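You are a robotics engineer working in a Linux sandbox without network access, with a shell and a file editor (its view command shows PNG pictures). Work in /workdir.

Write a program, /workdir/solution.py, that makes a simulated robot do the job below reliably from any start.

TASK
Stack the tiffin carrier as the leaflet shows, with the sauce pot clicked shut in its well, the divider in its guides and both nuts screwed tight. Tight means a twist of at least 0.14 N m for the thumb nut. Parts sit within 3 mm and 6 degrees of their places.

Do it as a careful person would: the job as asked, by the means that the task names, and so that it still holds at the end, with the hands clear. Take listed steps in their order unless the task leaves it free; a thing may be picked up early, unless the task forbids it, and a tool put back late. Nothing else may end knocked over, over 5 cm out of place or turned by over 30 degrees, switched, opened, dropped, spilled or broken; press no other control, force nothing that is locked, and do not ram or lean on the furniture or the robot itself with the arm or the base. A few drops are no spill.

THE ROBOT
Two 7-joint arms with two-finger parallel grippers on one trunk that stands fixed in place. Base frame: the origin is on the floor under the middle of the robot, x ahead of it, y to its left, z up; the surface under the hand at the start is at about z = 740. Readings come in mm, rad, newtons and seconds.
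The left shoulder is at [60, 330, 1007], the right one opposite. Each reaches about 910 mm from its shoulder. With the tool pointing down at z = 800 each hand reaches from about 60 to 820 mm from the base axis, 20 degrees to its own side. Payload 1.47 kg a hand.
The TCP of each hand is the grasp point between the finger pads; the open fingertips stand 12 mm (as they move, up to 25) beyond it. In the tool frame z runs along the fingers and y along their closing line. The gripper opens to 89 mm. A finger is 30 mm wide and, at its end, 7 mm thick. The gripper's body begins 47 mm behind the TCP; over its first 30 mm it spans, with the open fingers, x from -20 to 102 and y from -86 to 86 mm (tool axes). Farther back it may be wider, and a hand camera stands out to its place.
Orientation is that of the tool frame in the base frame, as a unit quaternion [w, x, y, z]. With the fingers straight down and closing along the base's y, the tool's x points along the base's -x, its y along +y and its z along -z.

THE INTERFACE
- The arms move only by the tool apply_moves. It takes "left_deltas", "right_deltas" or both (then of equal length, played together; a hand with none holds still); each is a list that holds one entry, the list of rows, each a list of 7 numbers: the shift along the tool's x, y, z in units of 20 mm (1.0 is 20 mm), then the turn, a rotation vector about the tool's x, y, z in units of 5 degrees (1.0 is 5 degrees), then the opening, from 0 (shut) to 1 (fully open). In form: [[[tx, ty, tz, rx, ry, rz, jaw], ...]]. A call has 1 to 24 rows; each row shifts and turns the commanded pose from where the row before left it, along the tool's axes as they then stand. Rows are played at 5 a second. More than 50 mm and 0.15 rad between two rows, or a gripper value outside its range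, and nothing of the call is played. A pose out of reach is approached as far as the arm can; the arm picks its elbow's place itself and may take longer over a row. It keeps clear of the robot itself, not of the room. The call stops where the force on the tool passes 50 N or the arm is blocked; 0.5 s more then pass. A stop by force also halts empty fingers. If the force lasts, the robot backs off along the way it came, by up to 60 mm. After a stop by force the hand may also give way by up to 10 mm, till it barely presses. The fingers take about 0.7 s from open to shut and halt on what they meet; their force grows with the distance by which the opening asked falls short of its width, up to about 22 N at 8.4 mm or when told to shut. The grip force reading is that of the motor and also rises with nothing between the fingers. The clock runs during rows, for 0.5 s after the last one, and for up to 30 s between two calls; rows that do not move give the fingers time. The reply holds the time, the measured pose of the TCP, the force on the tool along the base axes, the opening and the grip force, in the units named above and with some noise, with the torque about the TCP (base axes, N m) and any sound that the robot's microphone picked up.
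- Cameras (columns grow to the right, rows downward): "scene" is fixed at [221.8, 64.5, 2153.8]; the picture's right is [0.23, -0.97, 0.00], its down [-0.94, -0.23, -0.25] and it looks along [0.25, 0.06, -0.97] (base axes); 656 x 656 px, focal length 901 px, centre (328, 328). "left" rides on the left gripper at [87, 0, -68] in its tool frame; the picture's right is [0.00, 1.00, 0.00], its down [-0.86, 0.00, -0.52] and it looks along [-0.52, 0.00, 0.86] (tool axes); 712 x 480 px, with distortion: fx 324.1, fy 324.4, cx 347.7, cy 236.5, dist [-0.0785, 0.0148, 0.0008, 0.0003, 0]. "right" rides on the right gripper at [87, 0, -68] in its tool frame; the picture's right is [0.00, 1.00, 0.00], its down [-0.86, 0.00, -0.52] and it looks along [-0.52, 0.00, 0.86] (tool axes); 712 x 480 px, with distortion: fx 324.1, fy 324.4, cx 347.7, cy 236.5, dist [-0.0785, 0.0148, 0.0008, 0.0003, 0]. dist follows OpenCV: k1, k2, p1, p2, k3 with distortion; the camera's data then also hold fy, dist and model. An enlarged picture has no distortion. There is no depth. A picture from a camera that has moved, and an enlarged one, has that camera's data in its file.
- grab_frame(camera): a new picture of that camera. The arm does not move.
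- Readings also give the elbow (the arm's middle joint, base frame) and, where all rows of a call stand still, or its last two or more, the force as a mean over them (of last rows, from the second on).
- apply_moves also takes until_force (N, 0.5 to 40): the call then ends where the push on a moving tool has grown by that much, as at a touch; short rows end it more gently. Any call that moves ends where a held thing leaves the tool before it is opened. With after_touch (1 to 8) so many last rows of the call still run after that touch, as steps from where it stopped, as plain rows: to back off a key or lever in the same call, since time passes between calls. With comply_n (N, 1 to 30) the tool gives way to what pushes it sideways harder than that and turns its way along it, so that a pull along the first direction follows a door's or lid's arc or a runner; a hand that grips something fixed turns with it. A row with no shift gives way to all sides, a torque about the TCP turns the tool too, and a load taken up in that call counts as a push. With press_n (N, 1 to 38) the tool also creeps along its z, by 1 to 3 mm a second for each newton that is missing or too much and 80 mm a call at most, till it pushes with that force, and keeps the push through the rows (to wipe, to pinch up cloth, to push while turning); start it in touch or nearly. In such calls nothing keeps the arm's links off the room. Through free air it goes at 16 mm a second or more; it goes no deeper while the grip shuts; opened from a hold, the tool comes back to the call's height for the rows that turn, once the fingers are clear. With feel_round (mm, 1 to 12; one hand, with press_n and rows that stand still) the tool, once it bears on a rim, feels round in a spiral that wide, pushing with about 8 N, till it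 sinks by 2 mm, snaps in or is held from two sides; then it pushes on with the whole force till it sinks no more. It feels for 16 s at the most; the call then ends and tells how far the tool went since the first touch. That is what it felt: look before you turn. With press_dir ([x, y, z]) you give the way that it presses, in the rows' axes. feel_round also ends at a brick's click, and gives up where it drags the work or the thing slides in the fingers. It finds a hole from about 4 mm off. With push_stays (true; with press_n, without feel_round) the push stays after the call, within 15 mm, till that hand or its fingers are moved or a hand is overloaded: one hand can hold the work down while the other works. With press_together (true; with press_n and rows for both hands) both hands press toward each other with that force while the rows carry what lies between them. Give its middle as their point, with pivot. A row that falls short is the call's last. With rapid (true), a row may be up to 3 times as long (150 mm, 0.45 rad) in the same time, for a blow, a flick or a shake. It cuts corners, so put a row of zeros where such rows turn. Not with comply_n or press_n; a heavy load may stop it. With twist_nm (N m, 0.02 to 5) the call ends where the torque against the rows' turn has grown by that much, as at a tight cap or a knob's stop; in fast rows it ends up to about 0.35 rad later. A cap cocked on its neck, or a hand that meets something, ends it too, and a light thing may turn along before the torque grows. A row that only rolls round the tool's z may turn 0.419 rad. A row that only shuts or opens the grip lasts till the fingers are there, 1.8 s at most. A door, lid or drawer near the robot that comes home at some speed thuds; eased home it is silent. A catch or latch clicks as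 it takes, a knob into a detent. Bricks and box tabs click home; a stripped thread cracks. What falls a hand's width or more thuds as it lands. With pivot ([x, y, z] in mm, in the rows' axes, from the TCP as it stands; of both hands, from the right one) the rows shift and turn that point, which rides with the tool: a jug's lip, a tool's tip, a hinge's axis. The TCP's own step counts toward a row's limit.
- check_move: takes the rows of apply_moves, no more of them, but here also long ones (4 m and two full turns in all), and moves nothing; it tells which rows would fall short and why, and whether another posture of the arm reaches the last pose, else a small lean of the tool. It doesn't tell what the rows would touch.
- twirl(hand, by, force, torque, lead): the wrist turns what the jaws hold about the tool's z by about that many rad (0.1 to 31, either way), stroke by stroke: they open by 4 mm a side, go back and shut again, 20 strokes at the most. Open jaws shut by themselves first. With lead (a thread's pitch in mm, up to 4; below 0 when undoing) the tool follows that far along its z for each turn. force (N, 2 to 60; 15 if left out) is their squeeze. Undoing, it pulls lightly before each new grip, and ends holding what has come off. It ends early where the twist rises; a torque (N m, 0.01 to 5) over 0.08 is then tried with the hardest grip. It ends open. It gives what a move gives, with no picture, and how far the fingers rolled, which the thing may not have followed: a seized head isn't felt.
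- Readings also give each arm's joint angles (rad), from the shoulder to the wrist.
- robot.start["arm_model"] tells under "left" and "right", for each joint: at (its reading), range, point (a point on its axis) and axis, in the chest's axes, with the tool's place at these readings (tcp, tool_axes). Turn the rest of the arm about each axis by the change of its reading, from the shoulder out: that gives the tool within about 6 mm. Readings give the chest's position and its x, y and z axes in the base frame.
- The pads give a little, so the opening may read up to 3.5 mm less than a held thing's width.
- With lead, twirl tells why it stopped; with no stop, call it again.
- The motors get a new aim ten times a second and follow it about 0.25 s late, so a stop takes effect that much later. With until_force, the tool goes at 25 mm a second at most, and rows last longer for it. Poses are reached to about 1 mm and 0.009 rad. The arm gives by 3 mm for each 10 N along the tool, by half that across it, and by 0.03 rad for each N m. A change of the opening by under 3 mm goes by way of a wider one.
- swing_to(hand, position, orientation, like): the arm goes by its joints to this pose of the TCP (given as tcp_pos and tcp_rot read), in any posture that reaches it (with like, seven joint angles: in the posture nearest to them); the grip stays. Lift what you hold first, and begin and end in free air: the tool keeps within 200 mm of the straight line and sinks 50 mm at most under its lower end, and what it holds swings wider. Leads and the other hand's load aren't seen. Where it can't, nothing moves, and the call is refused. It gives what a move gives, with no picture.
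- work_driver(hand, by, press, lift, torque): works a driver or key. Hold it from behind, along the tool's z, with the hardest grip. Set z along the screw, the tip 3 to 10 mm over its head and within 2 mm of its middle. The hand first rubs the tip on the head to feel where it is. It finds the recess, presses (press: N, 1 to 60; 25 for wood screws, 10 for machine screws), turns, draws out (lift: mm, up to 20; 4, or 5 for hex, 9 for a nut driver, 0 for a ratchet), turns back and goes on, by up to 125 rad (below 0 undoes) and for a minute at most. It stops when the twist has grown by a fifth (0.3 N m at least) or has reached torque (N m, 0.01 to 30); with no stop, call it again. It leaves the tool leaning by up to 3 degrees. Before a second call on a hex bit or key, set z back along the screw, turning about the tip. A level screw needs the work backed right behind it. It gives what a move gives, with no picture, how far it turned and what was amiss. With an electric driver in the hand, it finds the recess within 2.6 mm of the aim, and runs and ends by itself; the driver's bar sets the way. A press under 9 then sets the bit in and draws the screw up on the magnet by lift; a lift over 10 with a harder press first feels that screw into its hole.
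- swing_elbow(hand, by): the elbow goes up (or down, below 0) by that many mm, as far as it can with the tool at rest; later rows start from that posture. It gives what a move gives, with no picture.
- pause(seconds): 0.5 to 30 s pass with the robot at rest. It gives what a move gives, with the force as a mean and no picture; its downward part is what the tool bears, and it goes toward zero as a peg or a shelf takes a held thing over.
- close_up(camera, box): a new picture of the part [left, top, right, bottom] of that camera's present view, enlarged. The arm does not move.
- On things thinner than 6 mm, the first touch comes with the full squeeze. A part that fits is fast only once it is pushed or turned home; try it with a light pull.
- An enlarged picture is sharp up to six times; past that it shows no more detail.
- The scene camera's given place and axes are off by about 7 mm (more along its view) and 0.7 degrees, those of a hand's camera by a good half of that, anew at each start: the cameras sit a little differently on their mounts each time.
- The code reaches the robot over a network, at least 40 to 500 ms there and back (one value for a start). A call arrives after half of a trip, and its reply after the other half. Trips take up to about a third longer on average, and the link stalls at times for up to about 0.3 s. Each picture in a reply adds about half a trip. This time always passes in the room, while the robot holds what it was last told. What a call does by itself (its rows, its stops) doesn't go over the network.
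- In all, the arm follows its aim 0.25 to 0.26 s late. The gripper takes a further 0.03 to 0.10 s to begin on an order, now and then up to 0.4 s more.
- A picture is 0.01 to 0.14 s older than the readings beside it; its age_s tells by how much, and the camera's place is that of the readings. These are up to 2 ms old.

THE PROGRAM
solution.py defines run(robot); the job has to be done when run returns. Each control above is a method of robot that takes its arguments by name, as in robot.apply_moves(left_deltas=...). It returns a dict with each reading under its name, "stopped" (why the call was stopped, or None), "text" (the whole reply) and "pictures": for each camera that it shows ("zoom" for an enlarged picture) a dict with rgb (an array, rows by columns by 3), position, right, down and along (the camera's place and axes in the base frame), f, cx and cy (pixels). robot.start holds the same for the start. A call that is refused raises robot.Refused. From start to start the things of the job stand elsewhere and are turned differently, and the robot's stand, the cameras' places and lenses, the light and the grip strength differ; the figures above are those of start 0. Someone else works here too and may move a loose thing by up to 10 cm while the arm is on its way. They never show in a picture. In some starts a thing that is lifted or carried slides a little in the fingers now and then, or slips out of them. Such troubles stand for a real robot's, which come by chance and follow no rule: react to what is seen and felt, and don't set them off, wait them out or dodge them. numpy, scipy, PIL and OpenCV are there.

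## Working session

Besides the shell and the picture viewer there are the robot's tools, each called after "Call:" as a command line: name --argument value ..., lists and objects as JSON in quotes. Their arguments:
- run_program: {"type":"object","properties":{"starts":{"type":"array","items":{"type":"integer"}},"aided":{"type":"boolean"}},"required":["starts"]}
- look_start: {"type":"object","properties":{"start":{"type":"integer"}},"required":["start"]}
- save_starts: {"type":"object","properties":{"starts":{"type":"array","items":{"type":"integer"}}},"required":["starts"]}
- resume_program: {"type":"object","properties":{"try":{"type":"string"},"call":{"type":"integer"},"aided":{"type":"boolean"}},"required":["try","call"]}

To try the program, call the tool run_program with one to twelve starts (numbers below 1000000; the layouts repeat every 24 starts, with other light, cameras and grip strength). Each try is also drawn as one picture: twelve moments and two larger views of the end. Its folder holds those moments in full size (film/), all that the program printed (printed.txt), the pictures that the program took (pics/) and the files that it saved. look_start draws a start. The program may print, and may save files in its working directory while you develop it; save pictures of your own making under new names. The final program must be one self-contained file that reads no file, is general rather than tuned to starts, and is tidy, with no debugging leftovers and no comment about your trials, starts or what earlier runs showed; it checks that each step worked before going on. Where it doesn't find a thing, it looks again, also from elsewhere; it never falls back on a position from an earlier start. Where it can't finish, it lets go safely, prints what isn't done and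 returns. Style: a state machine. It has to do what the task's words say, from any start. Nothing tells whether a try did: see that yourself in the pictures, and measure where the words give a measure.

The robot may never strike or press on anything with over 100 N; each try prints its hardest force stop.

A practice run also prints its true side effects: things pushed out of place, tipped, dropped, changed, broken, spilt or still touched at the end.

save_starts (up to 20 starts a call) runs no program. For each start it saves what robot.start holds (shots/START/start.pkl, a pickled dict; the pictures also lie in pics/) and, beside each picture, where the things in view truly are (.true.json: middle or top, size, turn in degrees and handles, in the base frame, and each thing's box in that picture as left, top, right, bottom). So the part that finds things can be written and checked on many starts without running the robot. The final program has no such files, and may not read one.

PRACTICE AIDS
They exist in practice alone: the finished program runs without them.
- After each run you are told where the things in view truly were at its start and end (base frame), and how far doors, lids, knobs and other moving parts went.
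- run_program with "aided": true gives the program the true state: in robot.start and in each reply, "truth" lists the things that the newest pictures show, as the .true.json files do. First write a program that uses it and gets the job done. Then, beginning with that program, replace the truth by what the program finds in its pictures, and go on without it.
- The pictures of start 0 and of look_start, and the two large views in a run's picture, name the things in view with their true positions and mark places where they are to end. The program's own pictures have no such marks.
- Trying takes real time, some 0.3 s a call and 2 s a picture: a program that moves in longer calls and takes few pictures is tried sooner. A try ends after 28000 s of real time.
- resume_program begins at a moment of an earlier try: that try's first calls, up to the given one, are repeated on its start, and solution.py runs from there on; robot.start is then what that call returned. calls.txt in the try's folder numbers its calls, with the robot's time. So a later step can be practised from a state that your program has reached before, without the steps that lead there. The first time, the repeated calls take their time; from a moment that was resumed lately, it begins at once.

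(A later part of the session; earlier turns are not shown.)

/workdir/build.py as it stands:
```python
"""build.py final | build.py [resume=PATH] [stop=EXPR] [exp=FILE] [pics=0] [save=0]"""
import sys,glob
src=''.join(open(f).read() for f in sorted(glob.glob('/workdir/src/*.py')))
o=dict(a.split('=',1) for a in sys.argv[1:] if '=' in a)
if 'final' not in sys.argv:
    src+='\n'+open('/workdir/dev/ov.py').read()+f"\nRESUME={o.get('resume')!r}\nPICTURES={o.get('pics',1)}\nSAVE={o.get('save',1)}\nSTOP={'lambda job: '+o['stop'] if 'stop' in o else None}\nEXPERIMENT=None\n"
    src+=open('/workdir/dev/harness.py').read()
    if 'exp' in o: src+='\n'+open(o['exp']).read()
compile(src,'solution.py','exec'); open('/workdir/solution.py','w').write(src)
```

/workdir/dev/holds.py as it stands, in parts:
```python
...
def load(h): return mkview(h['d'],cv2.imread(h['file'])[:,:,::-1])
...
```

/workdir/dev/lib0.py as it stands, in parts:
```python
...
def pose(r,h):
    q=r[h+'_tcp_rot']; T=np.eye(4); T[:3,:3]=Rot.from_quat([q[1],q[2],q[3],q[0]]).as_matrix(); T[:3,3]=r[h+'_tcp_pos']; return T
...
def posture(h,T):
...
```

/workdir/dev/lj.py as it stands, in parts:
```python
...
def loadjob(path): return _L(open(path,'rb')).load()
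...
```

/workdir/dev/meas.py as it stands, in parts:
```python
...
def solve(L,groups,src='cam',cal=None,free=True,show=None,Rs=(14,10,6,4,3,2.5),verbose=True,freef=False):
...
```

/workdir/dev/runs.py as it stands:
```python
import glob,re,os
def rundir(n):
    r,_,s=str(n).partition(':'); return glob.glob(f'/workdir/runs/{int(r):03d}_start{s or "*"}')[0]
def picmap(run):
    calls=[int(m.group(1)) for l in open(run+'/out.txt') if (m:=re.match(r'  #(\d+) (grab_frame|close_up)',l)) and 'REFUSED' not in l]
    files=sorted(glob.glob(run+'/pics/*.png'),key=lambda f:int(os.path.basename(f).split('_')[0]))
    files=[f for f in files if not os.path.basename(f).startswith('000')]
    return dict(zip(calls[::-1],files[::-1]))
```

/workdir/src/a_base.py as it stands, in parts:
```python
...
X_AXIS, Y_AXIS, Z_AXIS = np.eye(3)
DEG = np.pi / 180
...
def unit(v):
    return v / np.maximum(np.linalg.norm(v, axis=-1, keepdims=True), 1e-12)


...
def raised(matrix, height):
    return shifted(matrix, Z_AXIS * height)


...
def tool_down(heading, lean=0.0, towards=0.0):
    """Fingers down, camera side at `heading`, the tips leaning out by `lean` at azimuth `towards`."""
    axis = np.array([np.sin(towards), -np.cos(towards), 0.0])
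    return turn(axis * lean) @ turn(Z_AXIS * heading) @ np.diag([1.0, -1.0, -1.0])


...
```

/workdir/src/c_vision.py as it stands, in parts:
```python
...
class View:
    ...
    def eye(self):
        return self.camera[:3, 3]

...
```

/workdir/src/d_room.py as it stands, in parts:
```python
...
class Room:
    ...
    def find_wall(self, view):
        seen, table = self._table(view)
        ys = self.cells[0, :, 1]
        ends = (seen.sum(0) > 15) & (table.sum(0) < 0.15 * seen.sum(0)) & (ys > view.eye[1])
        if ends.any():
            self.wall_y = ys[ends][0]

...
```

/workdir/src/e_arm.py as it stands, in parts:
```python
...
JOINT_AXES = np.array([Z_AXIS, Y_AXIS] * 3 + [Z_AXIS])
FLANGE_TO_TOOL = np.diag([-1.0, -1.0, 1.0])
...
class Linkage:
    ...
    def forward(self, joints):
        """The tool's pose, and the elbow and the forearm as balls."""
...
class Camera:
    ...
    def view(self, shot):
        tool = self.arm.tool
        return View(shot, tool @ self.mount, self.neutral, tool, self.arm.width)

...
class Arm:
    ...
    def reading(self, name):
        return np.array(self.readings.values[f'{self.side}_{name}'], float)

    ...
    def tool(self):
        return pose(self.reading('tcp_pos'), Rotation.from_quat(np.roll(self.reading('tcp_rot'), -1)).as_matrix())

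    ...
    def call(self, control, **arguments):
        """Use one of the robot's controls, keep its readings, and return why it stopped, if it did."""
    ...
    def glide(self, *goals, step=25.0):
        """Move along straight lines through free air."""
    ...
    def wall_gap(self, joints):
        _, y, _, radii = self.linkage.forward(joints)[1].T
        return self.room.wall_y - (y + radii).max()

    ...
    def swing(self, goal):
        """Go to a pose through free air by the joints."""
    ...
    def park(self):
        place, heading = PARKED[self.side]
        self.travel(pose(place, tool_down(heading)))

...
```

View /workdir/runs/027_start0/film.png

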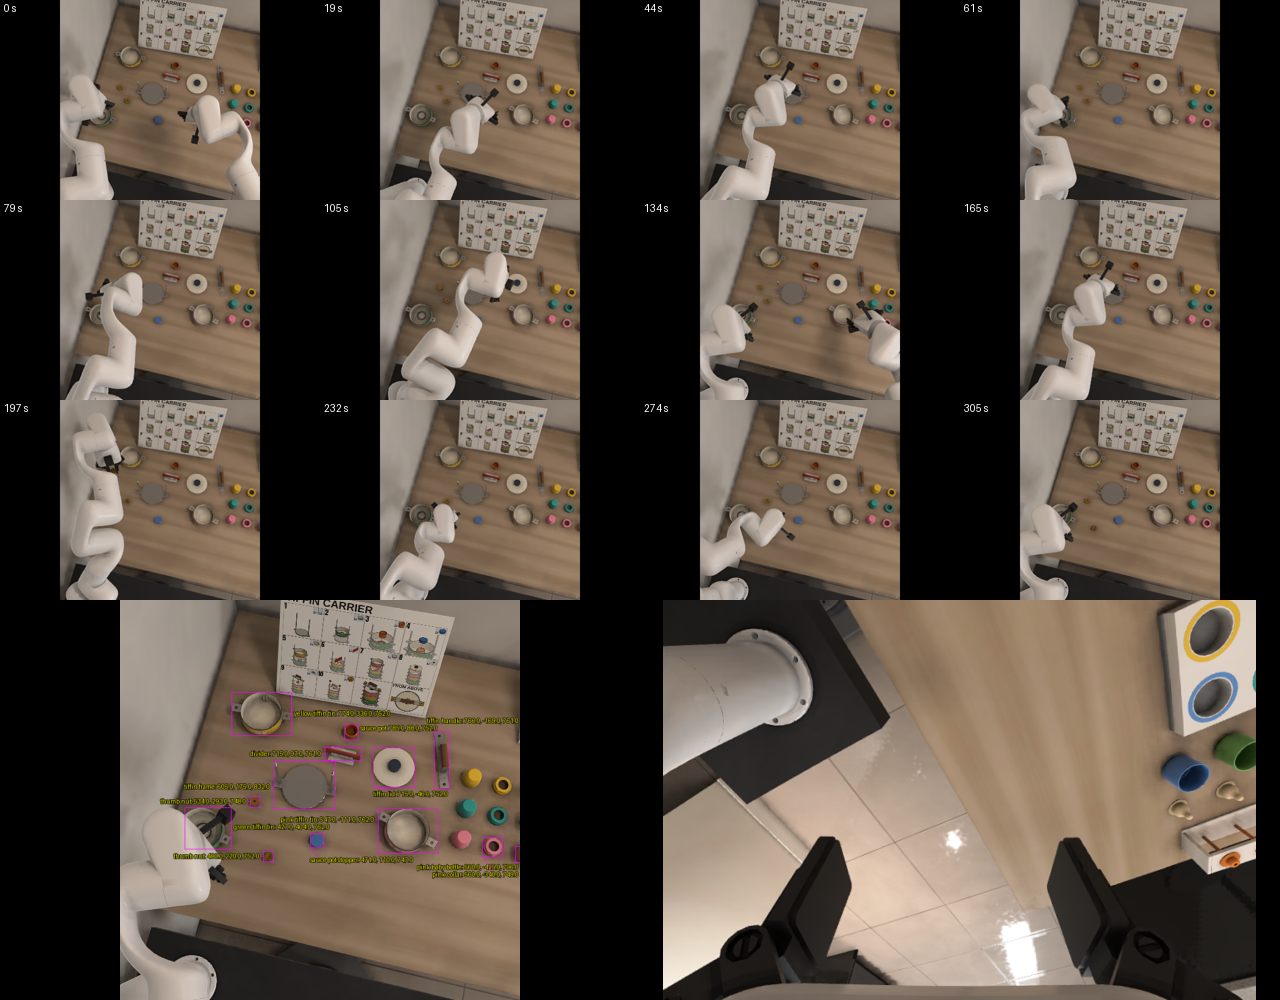

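```bash
cd /workdir; cat dev/lj.py; cat dev/ld.py | head -20; cat > dev/t43.py <<'EOF'
exec(open('/workdir/dev/ld.py').read()+open('/workdir/dev/lj.py').read())
import glob,re
def swivel(a,q):
    L=a.linkage
    turns=list(itertools.accumulate(map(turn, JOINT_AXES*(L.signs*q)[:,None]), np.matmul))
    e=turns[2]@L.upper; w=e+turns[3]@L.fore; ray=unit(w); up=unit(Z_AXIS-ray[2]*ray)
    return np.degrees(np.arctan2(-L.outward*e@np.cross(up,ray), e@up))
rows=[]
for d in sorted(glob.glob('/workdir/runs/02[4-7]_start*')):
    for f in sorted(glob.glob(d+'/s*.pkl'),key=lambda f:int(re.findall(r's(\d+).pkl',f)[0])):
        try: j=loadjob(f)
        except Exception as e: continue
        a=j.left; q=a.reading('joint angles'); p=a.posture(a.tool)
        if j.arm is not a: continue
        rows.append(dict(f=f[14:],state=j.state.name,step=len(j.stacked),q=q,p=p,tool=a.tool,sw=swivel(a,q),psw=None if p is None else swivel(a,p),gap=a.wall_gap(q),wall=j.room.wall_y,sh=a.linkage.shoulder))
pickle.dump(rows,open('/workdir/dev/t43.pkl','wb')); print(len(rows))
EOF
time python3 dev/t43.py
```

```text
# exec after ld.py: loadjob(path)
class _L(pickle.Unpickler):
    def persistent_load(s,p): return None if p[0]=='robot' else State[p[1]] if p[0]=='state' else STEPS[p[1]] if p[0]=='step' else globals()[p[1]]
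def loadjob(path): return _L(open(path,'rb')).load()
def truth(n):
    d=json.load(open(glob.glob(f'/workdir/shots/{n}/pics/*scene.true.json')[0])); out={}
    for f in glob.glob(f'/workdir/shots/{n}/pics/*.true.json'):
        for t in json.load(open(f))['things']: out[(t['name'],tuple(t['centre']))]=t
    return list(out.values())
import json
import pickle,time,sys,glob
exec(''.join(open(f).read() for f in sorted(glob.glob('/workdir/src/*.py')))+open('/workdir/dev/ov.py').read()+open('/workdir/dev/runs.py').read())
np.set_printoptions(precision=2,suppress=True,linewidth=180)
def mkview(d,rgb=None):
    shot=dict(d['shot']); 
    if rgb is not None: shot['rgb']=rgb
    v=View(shot,d['camera'],d['neutral']); v.tool=d['tool']; v.shot=shot; v.n=d['n']
    v.screens=d.get('screens',())
    if 'mask' in d: v.mask=np.unpackbits(d['mask'])[:v.mask.size].reshape(v.mask.shape)
    return v
def fits(n):
    run=rundir(n); pm=picmap(run); out={}
    for d in pickle.load(open(run+'/fits.pkl','rb')):
        d['load']=lambda d=d: mkview(d,cv2.imread(pm[d['n']])[:,:,::-1]); out[d['n']]=d
    return out
1510
real	0m4.854s
user	0m2.835s
sys	0m1.429s
```

```bash
cd /workdir; cat > dev/t44.py <<'EOF'
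import pickle,numpy as np
np.set_printoptions(precision=2,suppress=True,linewidth=200)
R=pickle.load(open('dev/t43.pkl','rb'))
def show(r): print(r['f'],r['state'],r['step'],r['tool'][:3,3].round(),'hd',round(np.degrees(np.arctan2(r['tool'][1,0],r['tool'][0,0]))),'sw',round(r['sw']),r['psw'] and round(r['psw']),'gap',round(r['gap']),'wall',r['wall'],r['q'])
for r in sorted(R,key=lambda r:r['gap'])[:14]: show(r)
print()
D=[r for r in R if r['psw'] is not None and r['state']!='SURVEY']
for r in sorted(D,key=lambda r:r['sw']-r['psw'])[:26]: show(r)
print()
for lo in np.arange(-3,3,.5):
    S=[r for r in D if lo<=r['p'][6]<lo+.5 and r['state'] in('ALIGN','SET_DOWN','CHECK','SEAT')]
    if S: d=np.array([r['sw']-r['psw'] for r in S]); print(lo,len(S),np.percentile(d,[0,10,50,90,100]).round())
EOF
python3 dev/t44.py
```

```text
024_start60/s180.pkl ALIGN 1 [614. 427. 799.] hd -45 sw 29 30 gap 38 wall 508.0 [ 0.54  0.72 -0.84  1.81  0.66  0.92 -1.38]
025_start88/s257.pkl ALIGN 3 [723. 386. 814.] hd 20 sw 27 30 gap 41 wall 492.0 [ 0.28  0.94 -0.59  1.22  0.51  1.13  0.01]
024_start56/s123.pkl ALIGN 0 [638. 390. 814.] hd -82 sw 28 30 gap 46 wall 488.0 [ 0.55  0.72 -0.8   1.72  0.61  0.97 -1.91]
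024_start66/s117.pkl PICK 0 [629. 385. 974.] hd 6 sw 30 30 gap 47 wall 500.0 [ 0.46  0.65 -0.85  1.29  0.43  1.57 -0.26]
024_start63/s301.pkl ALIGN 3 [712. 388. 814.] hd 57 sw 26 30 gap 48 wall 500.0 [ 0.31  0.9  -0.6   1.3   0.52  1.1   0.65]
025_start79/s359.pkl ALIGN 3 [710. 440. 815.] hd -79 sw 25 30 gap 49 wall 548.0 [ 0.2   0.9  -0.57  1.27  0.5   1.11 -1.8 ]
025_start81/s500.pkl ALIGN 3 [732. 372. 813.] hd -28 sw 26 30 gap 50 wall 492.0 [ 0.27  0.96 -0.57  1.16  0.51  1.15 -0.79]
024_start59/s122.pkl PICK 0 [647. 365. 972.] hd 3 sw 26 30 gap 51 wall 492.0 [ 0.37  0.68 -0.7   1.18  0.39  1.6  -0.22]
025_start80/s182.pkl ALIGN 0 [637. 390. 814.] hd -82 sw 28 30 gap 51 wall 496.0 [ 0.54  0.71 -0.78  1.72  0.59  0.96 -1.9 ]
026_start111/s292.pkl ALIGN 3 [712. 387. 814.] hd 58 sw 27 30 gap 53 wall 504.0 [ 0.31  0.91 -0.62  1.29  0.53  1.11  0.66]
026_start96/s119.pkl ALIGN 0 [481. 394. 814.] hd -100 sw 22 30 gap 53 wall 492.0 [ 1.12  0.39 -1.26  2.37  0.58  0.73 -2.32]
025_start75/s266.pkl ALIGN 3 [698. 378. 813.] hd 56 sw 26 30 gap 54 wall 496.0 [ 0.36  0.85 -0.62  1.4   0.52  1.06  0.63]
024_start59/s354.pkl ALIGN 3 [706. 372. 814.] hd 25 sw 26 30 gap 54 wall 492.0 [ 0.34  0.87 -0.6   1.35  0.5   1.08  0.11]
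026_start100/s325.pkl ALIGN 3 [675. 490. 814.] hd 48 sw 27 30 gap 56 wall 592.0 [ 0.21  0.84 -0.65  1.43  0.54  1.05  0.29]

025_start79/s322.pkl SEAT 2 [614. 235. 816.] hd 13 sw 20 50 gap 223 wall 548.0 [ 1.03  0.53 -0.73  2.29  0.56 -0.04  0.12]
025_start79/s332.pkl CHECK 2 [589. 229. 840.] hd 13 sw 21 50 gap 223 wall 548.0 [ 1.26  0.45 -0.93  2.39  0.55 -0.    0.15]
025_start79/s335.pkl FIND_PART 3 [588. 230. 865.] hd 13 sw 22 50 gap 222 wall 548.0 [ 1.41  0.43 -1.1   2.39  0.52  0.07  0.17]
026_start101/s923.pkl CHECK 4 [604. 137. 878.] hd 1 sw 22 50 gap 184 wall 496.0 [ 1.39  0.47 -1.    2.19  0.52  0.25  0.08]
026_start101/s918.pkl SEAT 4 [626. 138. 847.] hd 1 sw 22 50 gap 196 wall 496.0 [ 1.2   0.55 -0.82  2.12  0.62  0.2  -0.01]
025_start81/s136.pkl ENTER 0 [522. 173. 986.] hd 77 sw 4 30 gap 60 wall 492.0 [ 1.25  0.08 -0.95  1.93  0.07  1.17  1.62]
025_start81/s613.pkl CHECK 5 [523. 176. 924.] hd 77 sw 8 30 gap 79 wall 492.0 [ 1.19  0.16 -0.91  2.05  0.15  0.99  1.54]
026_start115/s185.pkl ALIGN 1 [406. 220. 799.] hd 15 sw 8 30 gap 181 wall 596.0 [ 2.04  0.14 -1.7   2.62  0.26  0.55  0.38]
026_start117/s290.pkl ENTER 3 [538. 158. 988.] hd 63 sw 8 30 gap 86 wall 496.0 [ 1.15  0.17 -0.86  1.84  0.13  1.2   1.35]
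025_start78/s254.pkl ENTER 3 [546. 182. 987.] hd 59 sw 8 30 gap 85 wall 500.0 [ 1.11  0.17 -0.87  1.84  0.14  1.19  1.23]
024_start67/s187.pkl ALIGN 1 [406. 221. 798.] hd 26 sw 9 30 gap 184 wall 596.0 [ 2.02  0.15 -1.68  2.62  0.29  0.55  0.56]
026_start115/s142.pkl ENTER 0 [558. 253. 989.] hd 92 sw 9 30 gap 168 wall 596.0 [ 1.07  0.16 -0.98  1.87  0.14  1.18  1.66]
026_start117/s406.pkl FIND_PART 6 [531. 135. 950.] hd -89 sw 9 30 gap 97 wall 496.0 [ 1.11  0.2  -0.77  1.91  0.16  1.1  -1.29]
025_start79/s366.pkl ENTER 3 [574. 210. 988.] hd -64 sw 9 30 gap 132 wall 548.0 [ 0.85  0.23 -0.69  1.76  0.16  1.21 -0.99]
025_start72/s305.pkl FIND_CARRIER 3 [ 553.  194. 1025.] hd 68 sw 9 30 gap 80 wall 496.0 [ 1.14  0.17 -0.94  1.75  0.12  1.29  1.37]
026_start96/s292.pkl ENTER 3 [556. 196. 986.] hd 66 sw 9 30 gap 79 wall 492.0 [ 1.04  0.2  -0.84  1.82  0.15  1.19  1.31]
024_start67/s144.pkl ENTER 0 [560. 254. 989.] hd 92 sw 9 30 gap 171 wall 596.0 [ 1.05  0.18 -0.96  1.85  0.16  1.19  1.64]
025_start72/s318.pkl ENTER 3 [554. 197. 988.] hd 66 sw 9 30 gap 81 wall 496.0 [ 1.02  0.2  -0.84  1.81  0.21  1.22  1.27]
024_start69/s399.pkl FIND_PART 6 [530. 129. 953.] hd -88 sw 10 30 gap 100 wall 492.0 [ 1.16  0.22 -0.81  1.89  0.17  1.11 -1.25]
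026_start96/s126.pkl ENTER 0 [551. 172. 985.] hd 94 sw 10 30 gap 87 wall 492.0 [ 1.09  0.21 -0.84  1.81  0.16  1.2   1.83]
024_start62/s379.pkl FIND_PART 6 [550. 137. 948.] hd -92 sw 10 30 gap 105 wall 496.0 [ 1.01  0.25 -0.7   1.85  0.18  1.1  -1.36]
025_start79/s417.pkl SEAT 4 [620. 235. 847.] hd -2 sw 30 50 gap 258 wall 548.0 [ 1.28  0.61 -1.06  2.17  1.27  0.35 -0.76]
024_start68/s328.pkl CHECK 4 [617. 118. 876.] hd -4 sw 30 50 gap 225 wall 496.0 [ 1.44  0.61 -1.06  2.1   0.92  0.34 -0.29]
025_start88/s175.pkl ALIGN 1 [434. 312. 799.] hd 30 sw 10 30 gap 75 wall 492.0 [ 1.57  0.18 -1.49  2.58  0.33  0.57  0.33]
024_start66/s136.pkl ENTER 0 [560. 150. 986.] hd -95 sw 10 30 gap 102 wall 500.0 [ 0.99  0.24 -0.72  1.75  0.17  1.21 -1.44]
025_start79/s386.pkl FIND_PART 4 [576. 212. 907.] hd -64 sw 10 30 gap 145 wall 548.0 [ 0.78  0.3  -0.61  1.9   0.2   1.   -1.03]

-2.5 7 [-12. -12. -10.  -6.  -3.]
-2.0 61 [-20. -17. -13.  -2.   7.]
-1.5 83 [-19. -16.  -4.   4.   6.]
-1.0 55 [-30. -11.  -3.   1.   2.]
-0.5 127 [-29.  -7.  -1.   4.   7.]
0.0 151 [-21.  -7.  -1.   3.   7.]
0.5 43 [-17. -15.   0.   4.  10.]
1.0 74 [-22. -16.  -4.   6.  10.]
1.5 35 [-19. -14.  -6.   9.  10.]
2.0 4 [-7. -7. -6. -6. -6.]
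```

```bash
cd /workdir; grep -l "leant on" runs/02[0-6]_*/out.txt | head; cat > dev/x11.py <<'EOF'
def swivel(a,q=None):
    q=a.reading('joint angles') if q is None else q
    L=a.linkage
    turns=list(itertools.accumulate(map(turn, JOINT_AXES*(L.signs*q)[:,None]), np.matmul))
    e=turns[2]@L.upper; w=e+turns[3]@L.fore; ray=unit(w); up=unit(Z_AXIS-ray[2]*ray)
    return np.degrees(np.arctan2(-L.outward*e@np.cross(up,ray), e@up))
def exp(job):
    job.room.find_wall(job.left.camera.view(job.left.camera.shot)); job.right.park(); a=job.left; a.park()
    def say(tag):
        q=a.reading('joint angles'); print('SW',tag,a.tool[:3,3].round(1),'sw',round(swivel(a),1),'gap',round(a.wall_gap(q)),q,a.reading('elbow')); return a.wall_gap(q)
    def fix():
        L=a.linkage; p=a.posture(a.tool); turns=list(itertools.accumulate(map(turn, JOINT_AXES*(L.signs*p)[:,None]), np.matmul)); z=(L.shoulder+turns[2]@L.upper)[2]
        if swivel(a)<0:
            try: a.call('swing_elbow',hand='left',by=150)
            except Trouble as e: print(e)
            say('elbow up')
            try: a.call('swing_elbow',hand='left',by=-4)
            except Trouble as e: print(e)
            say('elbow down a little')
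        if swivel(a)>0:
            try: a.call('swing_elbow',hand='left',by=float(z-a.reading('elbow')[2]))
            except Trouble as e: print(e)
            say('elbow down')
        else:
            a.swing(a.aim); say('swung')
    for (x,y),h,limit in (((400,220),-110,50),((400,220),15,50),((400,220),-110,150),((400,360),60,40),((400,300),0,60),((450,300),0,45),((520,173),77,45)):
        T=pose((x,y,1025),tool_down(h*DEG)); a.swing(T); say(f'start {h}')
        for dz,step in [(-40,25)]*4+[(-10,5)]*2+[(-2,.5)]*5+[(10,5)]*1+[(45,25)]*4:
            a.glide(raised(a.aim,dz),step=step)
            if say(f'{dz}')<limit: fix()
    a.park()
EXPERIMENT=exp
EOF
python3 build.py exp=dev/x11.py pics=0 save=0
```

```text
runs/025_start74/out.txt
```

Call:
run_program --starts '[0]' --aided true

```text
start 0: the program ran to its end; ended at 178 s after 130 calls; force stops 0; side effects: none; picture: runs/028_start0/film.png
truly, at the start (base frame, mm): tiffin frame middle [605.0, 175.0, 832.0], turned -86.0 degrees; green tiffin tin middle [427.0, 404.0, 762.0], turned -100.0 degrees; yellow tiffin tin middle [774.0, 336.0, 762.0], turned -87.0 degrees; pink tiffin tin middle [547.0, -111.0, 762.0], turned -106.0 degrees; divider middle [715.0, 97.0, 761.0], turned -91.0 degrees; sauce pot middle [785.0, 88.0, 752.0], turned -12.0 degrees; tiffin lid middle [715.0, -46.0, 752.0], turned -97.0 degrees; tiffin handle middle [766.0, -169.0, 761.0], turned 16.0 degrees; sauce pot stopper middle [471.0, 110.0, 747.0], turned 154.0 degrees; thumb nut middle [534.0, 293.0, 748.0], turned -172.0 degrees; thumb nut middle [596.0, 349.0, 748.0], turned -76.0 degrees; pink hood middle [560.0, -255.0, 763.0], turned -90.0 degrees; teal hood middle [645.0, -255.0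, 763.0], turned -90.0 degrees; divider holder middle [715.0, 97.0, 748.0], turned -91.0 degrees; pink collar middle [560.0, -340.0, 749.0], turned -90.0 degrees; yellow hood middle [730.0, -255.0, 763.0], turned -90.0 degrees
truly, at the end (base frame, mm): tiffin frame middle [605.0, 175.0, 832.0], turned -86.0 degrees; green tiffin tin middle [427.0, 404.0, 762.0], turned -100.0 degrees; yellow tiffin tin middle [774.0, 336.0, 762.0], turned -87.0 degrees; pink tiffin tin middle [547.0, -111.0, 762.0], turned -106.0 degrees; divider middle [715.0, 97.0, 761.0], turned -91.0 degrees; sauce pot middle [785.0, 88.0, 752.0], turned -12.0 degrees; tiffin lid middle [715.0, -46.0, 752.0], turned -97.0 degrees; tiffin handle middle [766.0, -169.0, 761.0], turned 16.0 degrees; sauce pot stopper middle [471.0, 110.0, 747.0], turned 154.0 degrees; thumb nut middle [534.0, 293.0, 748.0], turned -172.0 degrees; thumb nut middle [596.0, 349.0, 748.0], turned -76.0 degrees; pink baby bottle middle [560.0, -425.0, 796.0], turned -90.0 degrees; pink collar middle [560.0, -340.0, 749.0], turned -90.0 degrees
```

```bash
cd /workdir; grep -E "^SW|REFUS|refus|Trace|Error" runs/028_start0/out.txt | awk '{ if ($2=="-2" && (++k%5)!=0) next; print }' | sed 's/  */ /g' | cut -c1-125; grep "swing l.*by" runs/028_start0/out.txt | cut -c60-260| head -5; grep -B3 -A1 "leant on" runs/025_start74/out.txt | cut -c1-200 | head -12
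```

```text
SW start -110 [ 400.7 219.6 1025.3] sw 33.0 gap 140 [ 2.47 0.61 -2.37 2.25 0.42 1.38 -2. ] [ -27.4 217.5 1269.1]
SW -40 [399.9 219.9 984.9] sw 32.3 gap 143 [ 2.47 0.61 -2.32 2.35 0.45 1.27 -2.01] [ -24.3 214.3 1267.8]
SW -40 [400.7 219.4 943.9] sw 29.4 gap 139 [ 2.47 0.57 -2.26 2.43 0.47 1.14 -2. ] [ -13.7 220.6 1271.8]
SW -40 [399.4 221.2 903.6] sw 27.1 gap 138 [ 2.44 0.52 -2.18 2.51 0.5 1.01 -2.01] [ -1.8 221.4 1275.2]
SW -40 [400.3 221.5 864.4] sw 22.2 gap 126 [ 2.4 0.42 -2.09 2.57 0.48 0.86 -1.99] [ 20.4 232.7 1284.2]
SW -10 [400.7 220.5 855.6] sw 21.0 gap 123 [ 2.37 0.39 -2.05 2.58 0.48 0.82 -1.98] [ 26.2 235. 1286.2]
SW -10 [400. 220.2 844.9] sw 19.6 gap 119 [ 2.35 0.36 -2.02 2.59 0.47 0.78 -1.97] [ 34.8 235.7 1287.7]
SW -2 [399.6 219.3 835.6] sw 18.2 gap 115 [ 2.32 0.34 -1.98 2.6 0.46 0.74 -1.95] [ 44. 242.9 1289.2]
SW 10 [400. 220. 844.6] sw 19.8 gap 120 [ 2.35 0.37 -2.01 2.59 0.48 0.78 -1.97] [ 34.3 234.3 1285.6]
SW 45 [399.1 219.9 890.8] sw 25.6 gap 134 [ 2.44 0.49 -2.15 2.53 0.5 0.96 -2. ] [ 0.7 226.3 1279.7]
SW 45 [399.5 220.6 934.8] sw 29.7 gap 142 [ 2.46 0.57 -2.24 2.46 0.49 1.11 -2.02] [ -13. 214. 1270.4]
SW 45 [399.4 220.7 980.7] sw 32.0 gap 143 [ 2.47 0.61 -2.32 2.36 0.46 1.26 -2.01] [ -27.1 214.3 1266.7]
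SW 45 [ 400.7 221.3 1024.8] sw 33.9 gap 144 [ 2.45 0.62 -2.36 2.25 0.43 1.38 -2.01] [ -26.7 210.5 1268.9]
SW start 15 [ 399.8 219.7 1025.1] sw 34.7 gap 147 [ 2.45 0.63 -2.35 2.25 0.44 1.39 0.16] [ -26.9 209.9 1265. ]
SW -40 [399.6 220.7 985.3] sw 34.1 gap 152 [ 2.44 0.63 -2.3 2.35 0.48 1.28 0.14] [ -23.2 205. 1262.2]
SW -40 [400.2 220. 945.5] sw 31.2 gap 147 [ 2.44 0.59 -2.24 2.43 0.5 1.16 0.15] [ -17.5 209.1 1269.5]
SW -40 [399.2 220.1 904.8] sw 28.4 gap 143 [ 2.42 0.54 -2.16 2.51 0.52 1.02 0.15] [ -5.7 215.8 1273.4]
SW -40 [399.1 220. 864.6] sw 24.8 gap 138 [ 2.36 0.46 -2.05 2.57 0.54 0.88 0.16] [ 16. 220. 1281.1]
SW -10 [399.2 219.6 855.3] sw 22.9 gap 132 [ 2.35 0.42 -2.03 2.58 0.52 0.83 0.17] [ 25.3 227.7 1284.3]
SW -10 [400.6 220.1 845.9] sw 21.4 gap 128 [ 2.32 0.39 -1.99 2.59 0.51 0.79 0.18] [ 29.8 231.1 1286. ]
SW -2 [400.1 219.8 834.7] sw 19.8 gap 124 [ 2.29 0.36 -1.94 2.6 0.5 0.74 0.2 ] [ 41.4 234.7 1289. ]
SW 10 [399.7 220.2 845. ] sw 21.6 gap 129 [ 2.32 0.4 -1.98 2.59 0.52 0.79 0.18] [ 30.4 228.6 1286.9]
SW 45 [398.4 218.7 889.7] sw 27.2 gap 141 [ 2.41 0.52 -2.13 2.54 0.53 0.96 0.16] [ 1.4 216.6 1278.2]
SW 45 [398.8 219.6 933.5] sw 31.4 gap 150 [ 2.43 0.59 -2.21 2.46 0.52 1.12 0.14] [ -15.7 210.2 1265. ]
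SW 45 [399.6 219.8 979.8] sw 33.2 gap 149 [ 2.45 0.62 -2.3 2.36 0.47 1.26 0.15] [ -24.6 209.8 1268.2]
SW 45 [ 401.2 220.5 1024.6] sw 34.4 gap 146 [ 2.45 0.63 -2.35 2.25 0.44 1.38 0.16] [ -29. 211. 1266.6]
SW start -110 [ 400.3 219.9 1024.7] sw 32.4 gap 137 [ 2.49 0.61 -2.38 2.25 0.42 1.37 -2. ] [ -28.4 218.6 1268. ]
SW -40 [399.9 220.4 985.4] sw 31.6 gap 140 [ 2.48 0.61 -2.33 2.35 0.45 1.27 -2.01] [ -26.9 219.1 1268.4]
SW elbow down [400. 220.4 985.7] sw 31.6 gap 140 [ 2.48 0.61 -2.33 2.35 0.45 1.27 -2.01] [ -26.9 219.1 1268.4]
SW -40 [400.4 220.4 944.9] sw 29.9 gap 141 [ 2.46 0.58 -2.26 2.44 0.48 1.15 -2.02] [ -15.7 214.6 1273.2]
SW elbow down [400.5 220.4 945.3] sw 30.0 gap 141 [ 2.46 0.58 -2.26 2.44 0.48 1.15 -2.02] [ -17. 215.2 1269.7]
SW -40 [400. 220. 905.] sw 26.7 gap 135 [ 2.45 0.52 -2.19 2.51 0.5 1.01 -2.01] [ -2.3 220.3 1277. ]
SW elbow down [400. 220.5 905.2] sw 28.5 gap 144 [ 2.42 0.54 -2.16 2.51 0.53 1.02 -2.03] [ -2.9 211.5 1274.8]
SW -40 [397.7 219.9 863.5] sw 24.8 gap 138 [ 2.37 0.46 -2.05 2.57 0.55 0.87 -2.02] [ 14.6 221.5 1278.8]
SW elbow down [397.9 220.3 863.9] sw 27.3 gap 150 [ 2.32 0.5 -2.02 2.57 0.59 0.89 -2.06] [ 13.5 209.2 1277.6]
SW -10 [398.6 220.1 854.2] sw 26.1 gap 147 [ 2.3 0.47 -1.98 2.58 0.59 0.85 -2.06] [ 19.4 211.6 1278. ]
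SW elbow down [398.6 220.4 854.3] sw 28.1 gap 157 [ 2.27 0.5 -1.95 2.57 0.63 0.87 -2.08] [ 19. 203.8 1275. ]
SW -10 [400.2 220.4 844.1] sw 26.5 gap 154 [ 2.23 0.47 -1.91 2.58 0.62 0.83 -2.08] [ 27.8 208.1 1279.3]
SW -2 [400.4 220.2 835.7] sw 25.3 gap 151 [ 2.21 0.45 -1.87 2.59 0.62 0.79 -2.07] [ 33.1 209.4 1276.4]
SW 10 [400.2 220. 844.3] sw 26.6 gap 154 [ 2.24 0.47 -1.91 2.58 0.63 0.83 -2.08] [ 24.7 204.9 1277.1]
SW 45 [400.3 219.8 889.9] sw 31.9 gap 165 [ 2.32 0.58 -2.06 2.52 0.61 1. -2.09] [ 1.3 193.2 1268.6]
SW 45 [399.8 220.4 933.7] sw 35.7 gap 171 [ 2.35 0.65 -2.16 2.45 0.58 1.16 -2.09] [ -16.7 188.8 1257.1]
SW 45 [400.2 221.7 980.3] sw 38.3 gap 172 [ 2.36 0.69 -2.25 2.36 0.54 1.3 -2.09] [ -24.3 184.3 1255.4]
SW 45 [ 400.1 221.2 1025.1] sw 40.2 gap 172 [ 2.35 0.7 -2.3 2.25 0.51 1.42 -2.09] [ -24.3 184.3 1255.4]
SW start 60 [ 399.8 360.2 1025.3] sw 35.3 gap 82 [ 2.1 0.68 -2.41 2.29 0.43 1.4 0.54] [ 14.6 180.8 1259.5]
SW -40 [398.1 358.1 983.5] sw 33.8 gap 83 [ 2.12 0.67 -2.37 2.4 0.46 1.29 0.54] [ 13. 180.1 1260.8]
SW -40 [400.2 359.9 944.4] sw 31.4 gap 82 [ 2.12 0.63 -2.31 2.48 0.49 1.16 0.54] [ 20.7 189.8 1266.6]
SW -40 [399.5 359.9 904.5] sw 29.4 gap 82 [ 2.09 0.58 -2.23 2.56 0.53 1.04 0.53] [ 32.2 192.6 1271.2]
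SW -40 [399.4 360.4 864. ] sw 24.7 gap 80 [ 2.06 0.48 -2.15 2.62 0.53 0.88 0.55] [ 46.9 212.7 1279.9]
SW -10 [399. 360.5 853.7] sw 23.5 gap 80 [ 2.04 0.46 -2.11 2.63 0.53 0.84 0.55] [ 51. 217.5 1284.2]
SW -10 [400. 359.8 845.5] sw 22.3 gap 80 [ 2.02 0.43 -2.08 2.64 0.53 0.8 0.56] [ 59.3 221.8 1287.1]
SW -2 [400.3 359.7 834.9] sw 20.9 gap 80 [ 2. 0.4 -2.04 2.65 0.53 0.75 0.56] [ 67.6 227.7 1286.2]
SW 10 [400.6 359.9 845.1] sw 22.6 gap 81 [ 2.02 0.43 -2.07 2.64 0.54 0.8 0.55] [ 57.5 223. 1282.5]
SW 45 [399.6 360.1 889.2] sw 27.7 gap 82 [ 2.09 0.55 -2.2 2.58 0.53 0.97 0.53] [ 35.4 198.2 1275.5]
SW 45 [398.7 360.1 934.2] sw 31.1 gap 82 [ 2.12 0.62 -2.3 2.51 0.5 1.13 0.53] [ 20.7 189.5 1266. ]
SW 45 [399.3 360.7 979.3] sw 33.3 gap 81 [ 2.12 0.66 -2.37 2.41 0.47 1.27 0.53] [ 10.8 182.3 1261.5]
SW 45 [ 400. 360.9 1025.3] sw 34.7 gap 80 [ 2.11 0.67 -2.42 2.29 0.43 1.4 0.54] [ 10. 186.7 1264.1]
SW start 0 [ 399.5 299.9 1024.5] sw 31.4 gap 121 [ 2.36 0.64 -2.47 2.31 0.39 1.37 -0.29] [ -15.8 207. 1267.6]
SW -40 [399.3 299.3 985.3] sw 31.0 gap 123 [ 2.35 0.64 -2.41 2.4 0.43 1.27 -0.3 ] [ -16.1 202.5 1265.2]
SW -40 [400.4 298.8 944.5] sw 29.6 gap 124 [ 2.33 0.61 -2.34 2.49 0.47 1.15 -0.31] [ -7.3 201.3 1267.7]
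SW -40 [400. 299.7 904.8] sw 26.3 gap 122 [ 2.33 0.54 -2.28 2.56 0.48 1.01 -0.3 ] [ 4.7 213.6 1275. ]
SW -40 [401. 299.9 865.7] sw 21.9 gap 121 [ 2.3 0.45 -2.2 2.62 0.48 0.86 -0.29] [ 23.3 226.3 1287. ]
SW -10 [400.5 299.9 854.7] sw 20.9 gap 121 [ 2.28 0.42 -2.17 2.63 0.48 0.81 -0.28] [ 30.1 230.8 1289.4]
SW -10 [400.2 299.6 845.1] sw 19.7 gap 117 [ 2.26 0.39 -2.15 2.65 0.48 0.77 -0.28] [ 38.1 236.8 1288.2]
SW -2 [399.9 298.9 834.5] sw 18.2 gap 111 [ 2.24 0.36 -2.11 2.66 0.47 0.73 -0.27] [ 48.8 241. 1290.8]
SW 10 [400.3 300.1 845.2] sw 20.0 gap 118 [ 2.26 0.4 -2.14 2.65 0.49 0.77 -0.28] [ 37.4 234.2 1288.4]
SW 45 [399.8 299.4 890.7] sw 24.9 gap 123 [ 2.33 0.52 -2.26 2.59 0.49 0.95 -0.3 ] [ 11.6 218.2 1278.4]
SW 45 [400.4 300. 935.1] sw 29.1 gap 124 [ 2.33 0.6 -2.33 2.51 0.48 1.12 -0.32] [ -7. 203.3 1267.6]
SW 45 [400.3 300.8 978.8] sw 30.8 gap 123 [ 2.34 0.63 -2.4 2.42 0.44 1.25 -0.31] [ -15.8 201.6 1265.7]
SW 45 [ 399.8 299.8 1025.7] sw 32.3 gap 122 [ 2.34 0.65 -2.46 2.3 0.4 1.38 -0.3 ] [ -18.4 202.3 1265.5]
SW start 0 [ 449.9 299.8 1024.9] sw 28.4 gap 121 [ 2.16 0.5 -2.27 2.16 0.38 1.34 -0.26] [ 33.2 218.4 1279.1]
SW -40 [448.8 300.6 985. ] sw 27.3 gap 119 [ 2.15 0.49 -2.22 2.26 0.41 1.23 -0.28] [ 35.1 216.8 1280.7]
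SW -40 [449.7 300.7 944.8] sw 24.2 gap 119 [ 2.14 0.44 -2.16 2.33 0.41 1.1 -0.27] [ 41.4 221.4 1286.1]
SW -40 [450.4 300.1 903.3] sw 21.0 gap 118 [ 2.09 0.38 -2.06 2.41 0.41 0.96 -0.25] [ 55.9 231.9 1290.6]
SW -40 [451.2 300. 864.1] sw 14.8 gap 93 [ 2.01 0.26 -1.95 2.46 0.35 0.81 -0.19] [ 77. 256.5 1296.8]
SW -10 [450.1 300.1 854.3] sw 13.3 gap 87 [ 1.98 0.24 -1.91 2.48 0.33 0.77 -0.17] [ 84.8 262.6 1294.9]
SW -10 [449.1 300. 844.8] sw 11.7 gap 79 [ 1.95 0.21 -1.87 2.49 0.3 0.73 -0.15] [ 91.6 268.9 1296.2]
SW -2 [449.3 300.4 835.6] sw 9.3 gap 68 [ 1.89 0.16 -1.81 2.5 0.25 0.69 -0.11] [ 99.1 282.8 1296.2]
SW 10 [449.9 299.9 845.8] sw 12.0 gap 81 [ 1.95 0.21 -1.86 2.49 0.3 0.74 -0.15] [ 92.8 268.6 1298. ]
SW 45 [449.3 300.4 888.4] sw 18.9 gap 111 [ 2.08 0.34 -2.04 2.44 0.4 0.9 -0.23] [ 65.5 237.5 1289.8]
SW 45 [449.8 298.7 934.2] sw 24.4 gap 121 [ 2.12 0.44 -2.13 2.36 0.43 1.07 -0.27] [ 47. 220.2 1285. ]
SW 45 [450.2 298.9 979.4] sw 26.6 gap 120 [ 2.15 0.48 -2.21 2.27 0.41 1.21 -0.27] [ 35.6 217.8 1279.4]
SW 45 [ 449.6 300.9 1025.6] sw 28.6 gap 119 [ 2.16 0.5 -2.27 2.16 0.39 1.34 -0.27] [ 31.1 216.9 1282.2]
SW start 77 [ 520.1 173.2 1024.8] sw 29.8 gap 153 [ 1.72 0.43 -1.62 1.83 0.45 1.36 1.33] [ 95.4 203.5 1275.8]
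SW -40 [519.9 173.4 984.7] sw 29.8 gap 161 [ 1.7 0.45 -1.57 1.92 0.48 1.26 1.31] [ 96. 197.6 1270. ]
SW -40 [519.5 174.6 944.3] sw 29.9 gap 170 [ 1.65 0.47 -1.49 2. 0.52 1.16 1.28] [ 103. 188.8 1265.6]
SW -40 [520.9 174.2 904. ] sw 30.4 gap 182 [ 1.57 0.51 -1.39 2.05 0.58 1.07 1.25] [ 109.9 179.5 1258.6]
SW -40 [519.8 173.1 865.7] sw 31.0 gap 195 [ 1.5 0.55 -1.29 2.09 0.65 0.99 1.21] [ 120.8 168.4 1247.7]
SW -10 [519.9 174.5 855.5] sw 31.2 gap 198 [ 1.48 0.56 -1.26 2.1 0.66 0.97 1.2 ] [ 121.8 168.7 1246.6]
SW -10 [520.1 173.9 845.8] sw 31.4 gap 201 [ 1.46 0.57 -1.23 2.11 0.68 0.95 1.19] [ 129.6 162. 1242.7]
SW -2 [519.9 172.8 834.8] sw 31.6 gap 205 [ 1.44 0.59 -1.2 2.11 0.7 0.93 1.18] [ 133.7 161.9 1240.6]
SW 10 [520. 173. 845.3] sw 31.2 gap 201 [ 1.46 0.57 -1.23 2.11 0.68 0.94 1.19] [ 125.8 163.4 1242.9]
SW 45 [520.4 173.3 891.1] sw 30.6 gap 186 [ 1.55 0.52 -1.36 2.07 0.6 1.04 1.24] [ 111.9 177.4 1254.9]
SW 45 [521.1 172.9 935.1] sw 29.4 gap 171 [ 1.62 0.47 -1.46 2. 0.53 1.13 1.29] [ 104.3 190.2 1264.6]
SW 45 [518. 172.1 980.2] sw 28.4 gap 156 [ 1.71 0.43 -1.57 1.94 0.46 1.24 1.33] [ 93.6 199.4 1272.7]
SW 45 [ 518.3 173.5 1025.3] sw 28.2 gap 147 [ 1.74 0.41 -1.63 1.84 0.42 1.35 1.35] [ 90.5 210.3 1278. ]
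0.7] M[0.0, 0.02, 0.01] {'by': 2.831622339073647} 
 0.2] M[0.03, -0.03, 0.0] {'by': -2.5644508583520746} 
-0.9] M[0.0, -0.01, 0.02] {'by': -6.750694883008464} 
 -0.4] M[-0.01, 0.02, 0.01] {'by': -9.68773783220172} 
0.1] M[0.01, 0.02, 0.0] {'by': -9.365640269749974} 
  #744 close_up [274, 205, 393, 285]
 FIT fit_level nut_edges #744 at [841.43  89.42 740.  ] yaw 90.0 tilt 0.0 moved [-0.25 -0.55  0.  ] [0. 0. 0.] agree 1.00
  #745 1023s apply2 l [818.3, 89.0, 805.7] w42.7 F[0.5, -0.3, 0.1] M[-0.03, -0.05, 0.0]  
  #746 1025s apply7 l [840.9, 82.6, 791.8] w42.7 F[0.5, -0.7, 0.5] M[-0.01, 0.02, 0.0] {'until_force': 6} the left forearm leant on something, up to 25 N
   miss [ 4.26 -6.82 15.51]
  #747 1027s apply2 l [840.4, 81.5, 791.9] w0.0 F[0.02, 0.04, -0.09] M[-0.02, -0.01, 0.04]  the left forearm leant on something, up to 26 N
!! TROUBLE state_pick the fingers closed to 0.0 mm on the nut
PICK: the fingers closed to 0.0 mm on the nut
== state_recover step 9 call 747 real 1936
  #748 1028s pause l [840.3, 81.5, 791.9] w0.0 F[-0.03, 0.21, -0.23] M[-0.01, -0.01, 0.04]  the left forearm leant on something, up to 24 N
  #749 1029s apply2 l [840.7, 81.8, 792.6] w7.8 F[0.08, 0.36, -0.17] M[-0.02, 0.0, -0.02]  the left forearm leant on something, up to 25 N
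  #750 1032s apply10 l [814.2, 95.1, 1010.6] w7.8 F[-0.1, -0.3, 0.9] M[0.02, 0.03, 0.07]  the left forearm leant on something, up to 25 N
```

```bash
cd /workdir; cat > dev/dls.py <<'EOF'
def swivel(a,q):
    L=a.linkage
    turns=list(itertools.accumulate(map(turn, JOINT_AXES*(L.signs*q)[:,None]), np.matmul))
    e=turns[2]@L.upper; w=e+turns[3]@L.fore; ray=unit(w); up=unit(Z_AXIS-ray[2]*ray)
    return np.degrees(np.arctan2(-L.outward*e@np.cross(up,ray), e@up))
def jac(L,q):
    turns=list(itertools.accumulate(map(turn, JOINT_AXES*(L.signs*q)[:,None]), np.matmul))
    e=L.shoulder+turns[2]@L.upper; w=e+turns[3]@L.fore; T=pose(w+turns[5]@L.hand,turns[6]@FLANGE_TO_TOOL)
    A=np.array([t@ax*s for t,ax,s in zip(turns,JOINT_AXES,L.signs)]); P=np.array([L.shoulder]*3+[e,w,w,T[:3,3]])
    return T,np.vstack([np.cross(A,T[:3,3]-P).T/1000,A.T])
def follow(L,q,goal,n=3):
    for _ in range(n):
        T,J=jac(L,q); e=np.r_[(goal[:3,3]-T[:3,3])/1000,cv2.Rodrigues(goal[:3,:3]@T[:3,:3].T)[0].ravel()]
        q=q+J.T@np.linalg.solve(J@J.T+1e-5*np.eye(6),e)
    return q
EOF
cat > dev/t45.py <<'EOF'
exec(open('/workdir/dev/ld.py').read()+open('/workdir/dev/lj.py').read()+open('/workdir/dev/dls.py').read())
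j=loadjob('/workdir/runs/027_start0/s136.pkl'); a=j.left; L=a.linkage
for q0,real in (([2.47,.61,-2.37,2.25,.42,1.38,-2.],[2.32,.34,-1.98,2.6,.46,.74,-1.95]),([2.16,.5,-2.27,2.16,.38,1.34,-.26],[1.89,.16,-1.81,2.5,.25,.69,-.11]),([1.72,.43,-1.62,1.83,.45,1.36,1.33],[1.44,.59,-1.2,2.11,.7,.93,1.18])):
    q=np.array(q0); T=L.forward(q)[0]
    for dz in np.linspace(0,-190,20): q=follow(L,q,raised(T,dz))
    print(q,np.array(real),swivel(a,q),swivel(a,np.array(real)))
for sw in (30,40,50,60):
    print('swivel',sw)
    for y in (-100,0,100,200,300,380):
        out=[]
        for x in (340,380,420,460,500,540,580):
            T=pose((x,y,1025),tool_down(0)); q=L.solve(T,sw*DEG)
            if q is None: out.append('   -   '); continue
            for dz in np.linspace(0,-262,27): q=follow(L,q,raised(T,dz),2)
            out.append(f'{swivel(a,q):3.0f}/{q[1]:4.2f}')
        print(y,' '.join(out))
EOF
python3 dev/t45.py
```

```text
[ 2.32  0.32 -1.98  2.6   0.45  0.73 -1.94] [ 2.32  0.34 -1.98  2.6   0.46  0.74 -1.95] 17.039286373098477 18.450426479542582
[ 1.89  0.14 -1.81  2.5   0.21  0.69 -0.08] [ 1.89  0.16 -1.81  2.5   0.25  0.69 -0.11] 8.259798799565123 9.157891321333109
[ 1.44  0.6  -1.2   2.11  0.73  0.93  1.16] [ 1.44  0.59 -1.2   2.11  0.7   0.93  1.18] 32.30585612513315 31.780837530411993
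swivel 30
-100  35/0.76  34/0.79  33/0.81  31/0.84  30/0.89  28/0.95    -   
0  25/0.53  31/0.64  34/0.72  35/0.77  34/0.80  32/0.84  30/0.89
100    -     16/0.33  24/0.50  31/0.65  35/0.74  34/0.79  33/0.82
200    -     -7/-0.13  13/0.27  22/0.47  31/0.64  35/0.74  34/0.79
300   8/0.18   1/0.03 -11/-0.21  17/0.37  27/0.57  34/0.71  35/0.77
380   8/0.17   1/0.01 -11/-0.23  18/0.38  28/0.57  34/0.71  35/0.78
swivel 40
-100  42/0.86  42/0.89  42/0.92  41/0.95  40/0.98  38/1.03    -   
0  35/0.68  39/0.76  41/0.82  42/0.87  42/0.91  41/0.94  40/0.98
100  20/0.37  28/0.52  34/0.66  39/0.77  42/0.84  42/0.89  42/0.93
200  12/0.21  16/0.28  25/0.47  33/0.64  39/0.76  42/0.84  42/0.89
300  14/0.26  11/0.20  20/0.36  29/0.56  36/0.71  41/0.81  42/0.87
380  14/0.26  12/0.20  20/0.38  30/0.56  37/0.71  41/0.81  42/0.88
swivel 50
-100  51/0.98  51/1.01  51/1.03  50/1.06  50/1.09  49/1.13    -   
0  46/0.86  48/0.91  50/0.95  51/0.99  51/1.02  51/1.05  50/1.09
100  38/0.67  42/0.76  46/0.84  49/0.91  50/0.96  51/1.01  51/1.04
200  30/0.52  35/0.62  40/0.73  45/0.83  48/0.91  50/0.97  51/1.01
300  27/0.48  31/0.55  37/0.67  43/0.78  47/0.87  50/0.94  51/0.99
380  27/0.48  32/0.55  38/0.67  43/0.79  47/0.88  50/0.95  51/1.00
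swivel 60
-100  60/1.12  60/1.14  60/1.16  60/1.18  60/1.20  59/1.23    -   
0  58/1.04  59/1.07  60/1.10  60/1.13  60/1.15  60/1.18  60/1.20
100  53/0.94  55/0.99  57/1.03  59/1.07  60/1.11  60/1.14  60/1.17
200  49/0.86  52/0.91  55/0.97  57/1.02  59/1.07  60/1.11  60/1.14
300  47/0.82  50/0.87  53/0.94  56/1.00  58/1.05  60/1.09  60/1.13
380  47/0.82  50/0.88  53/0.94  56/1.00  58/1.05  60/1.09  60/1.13
```

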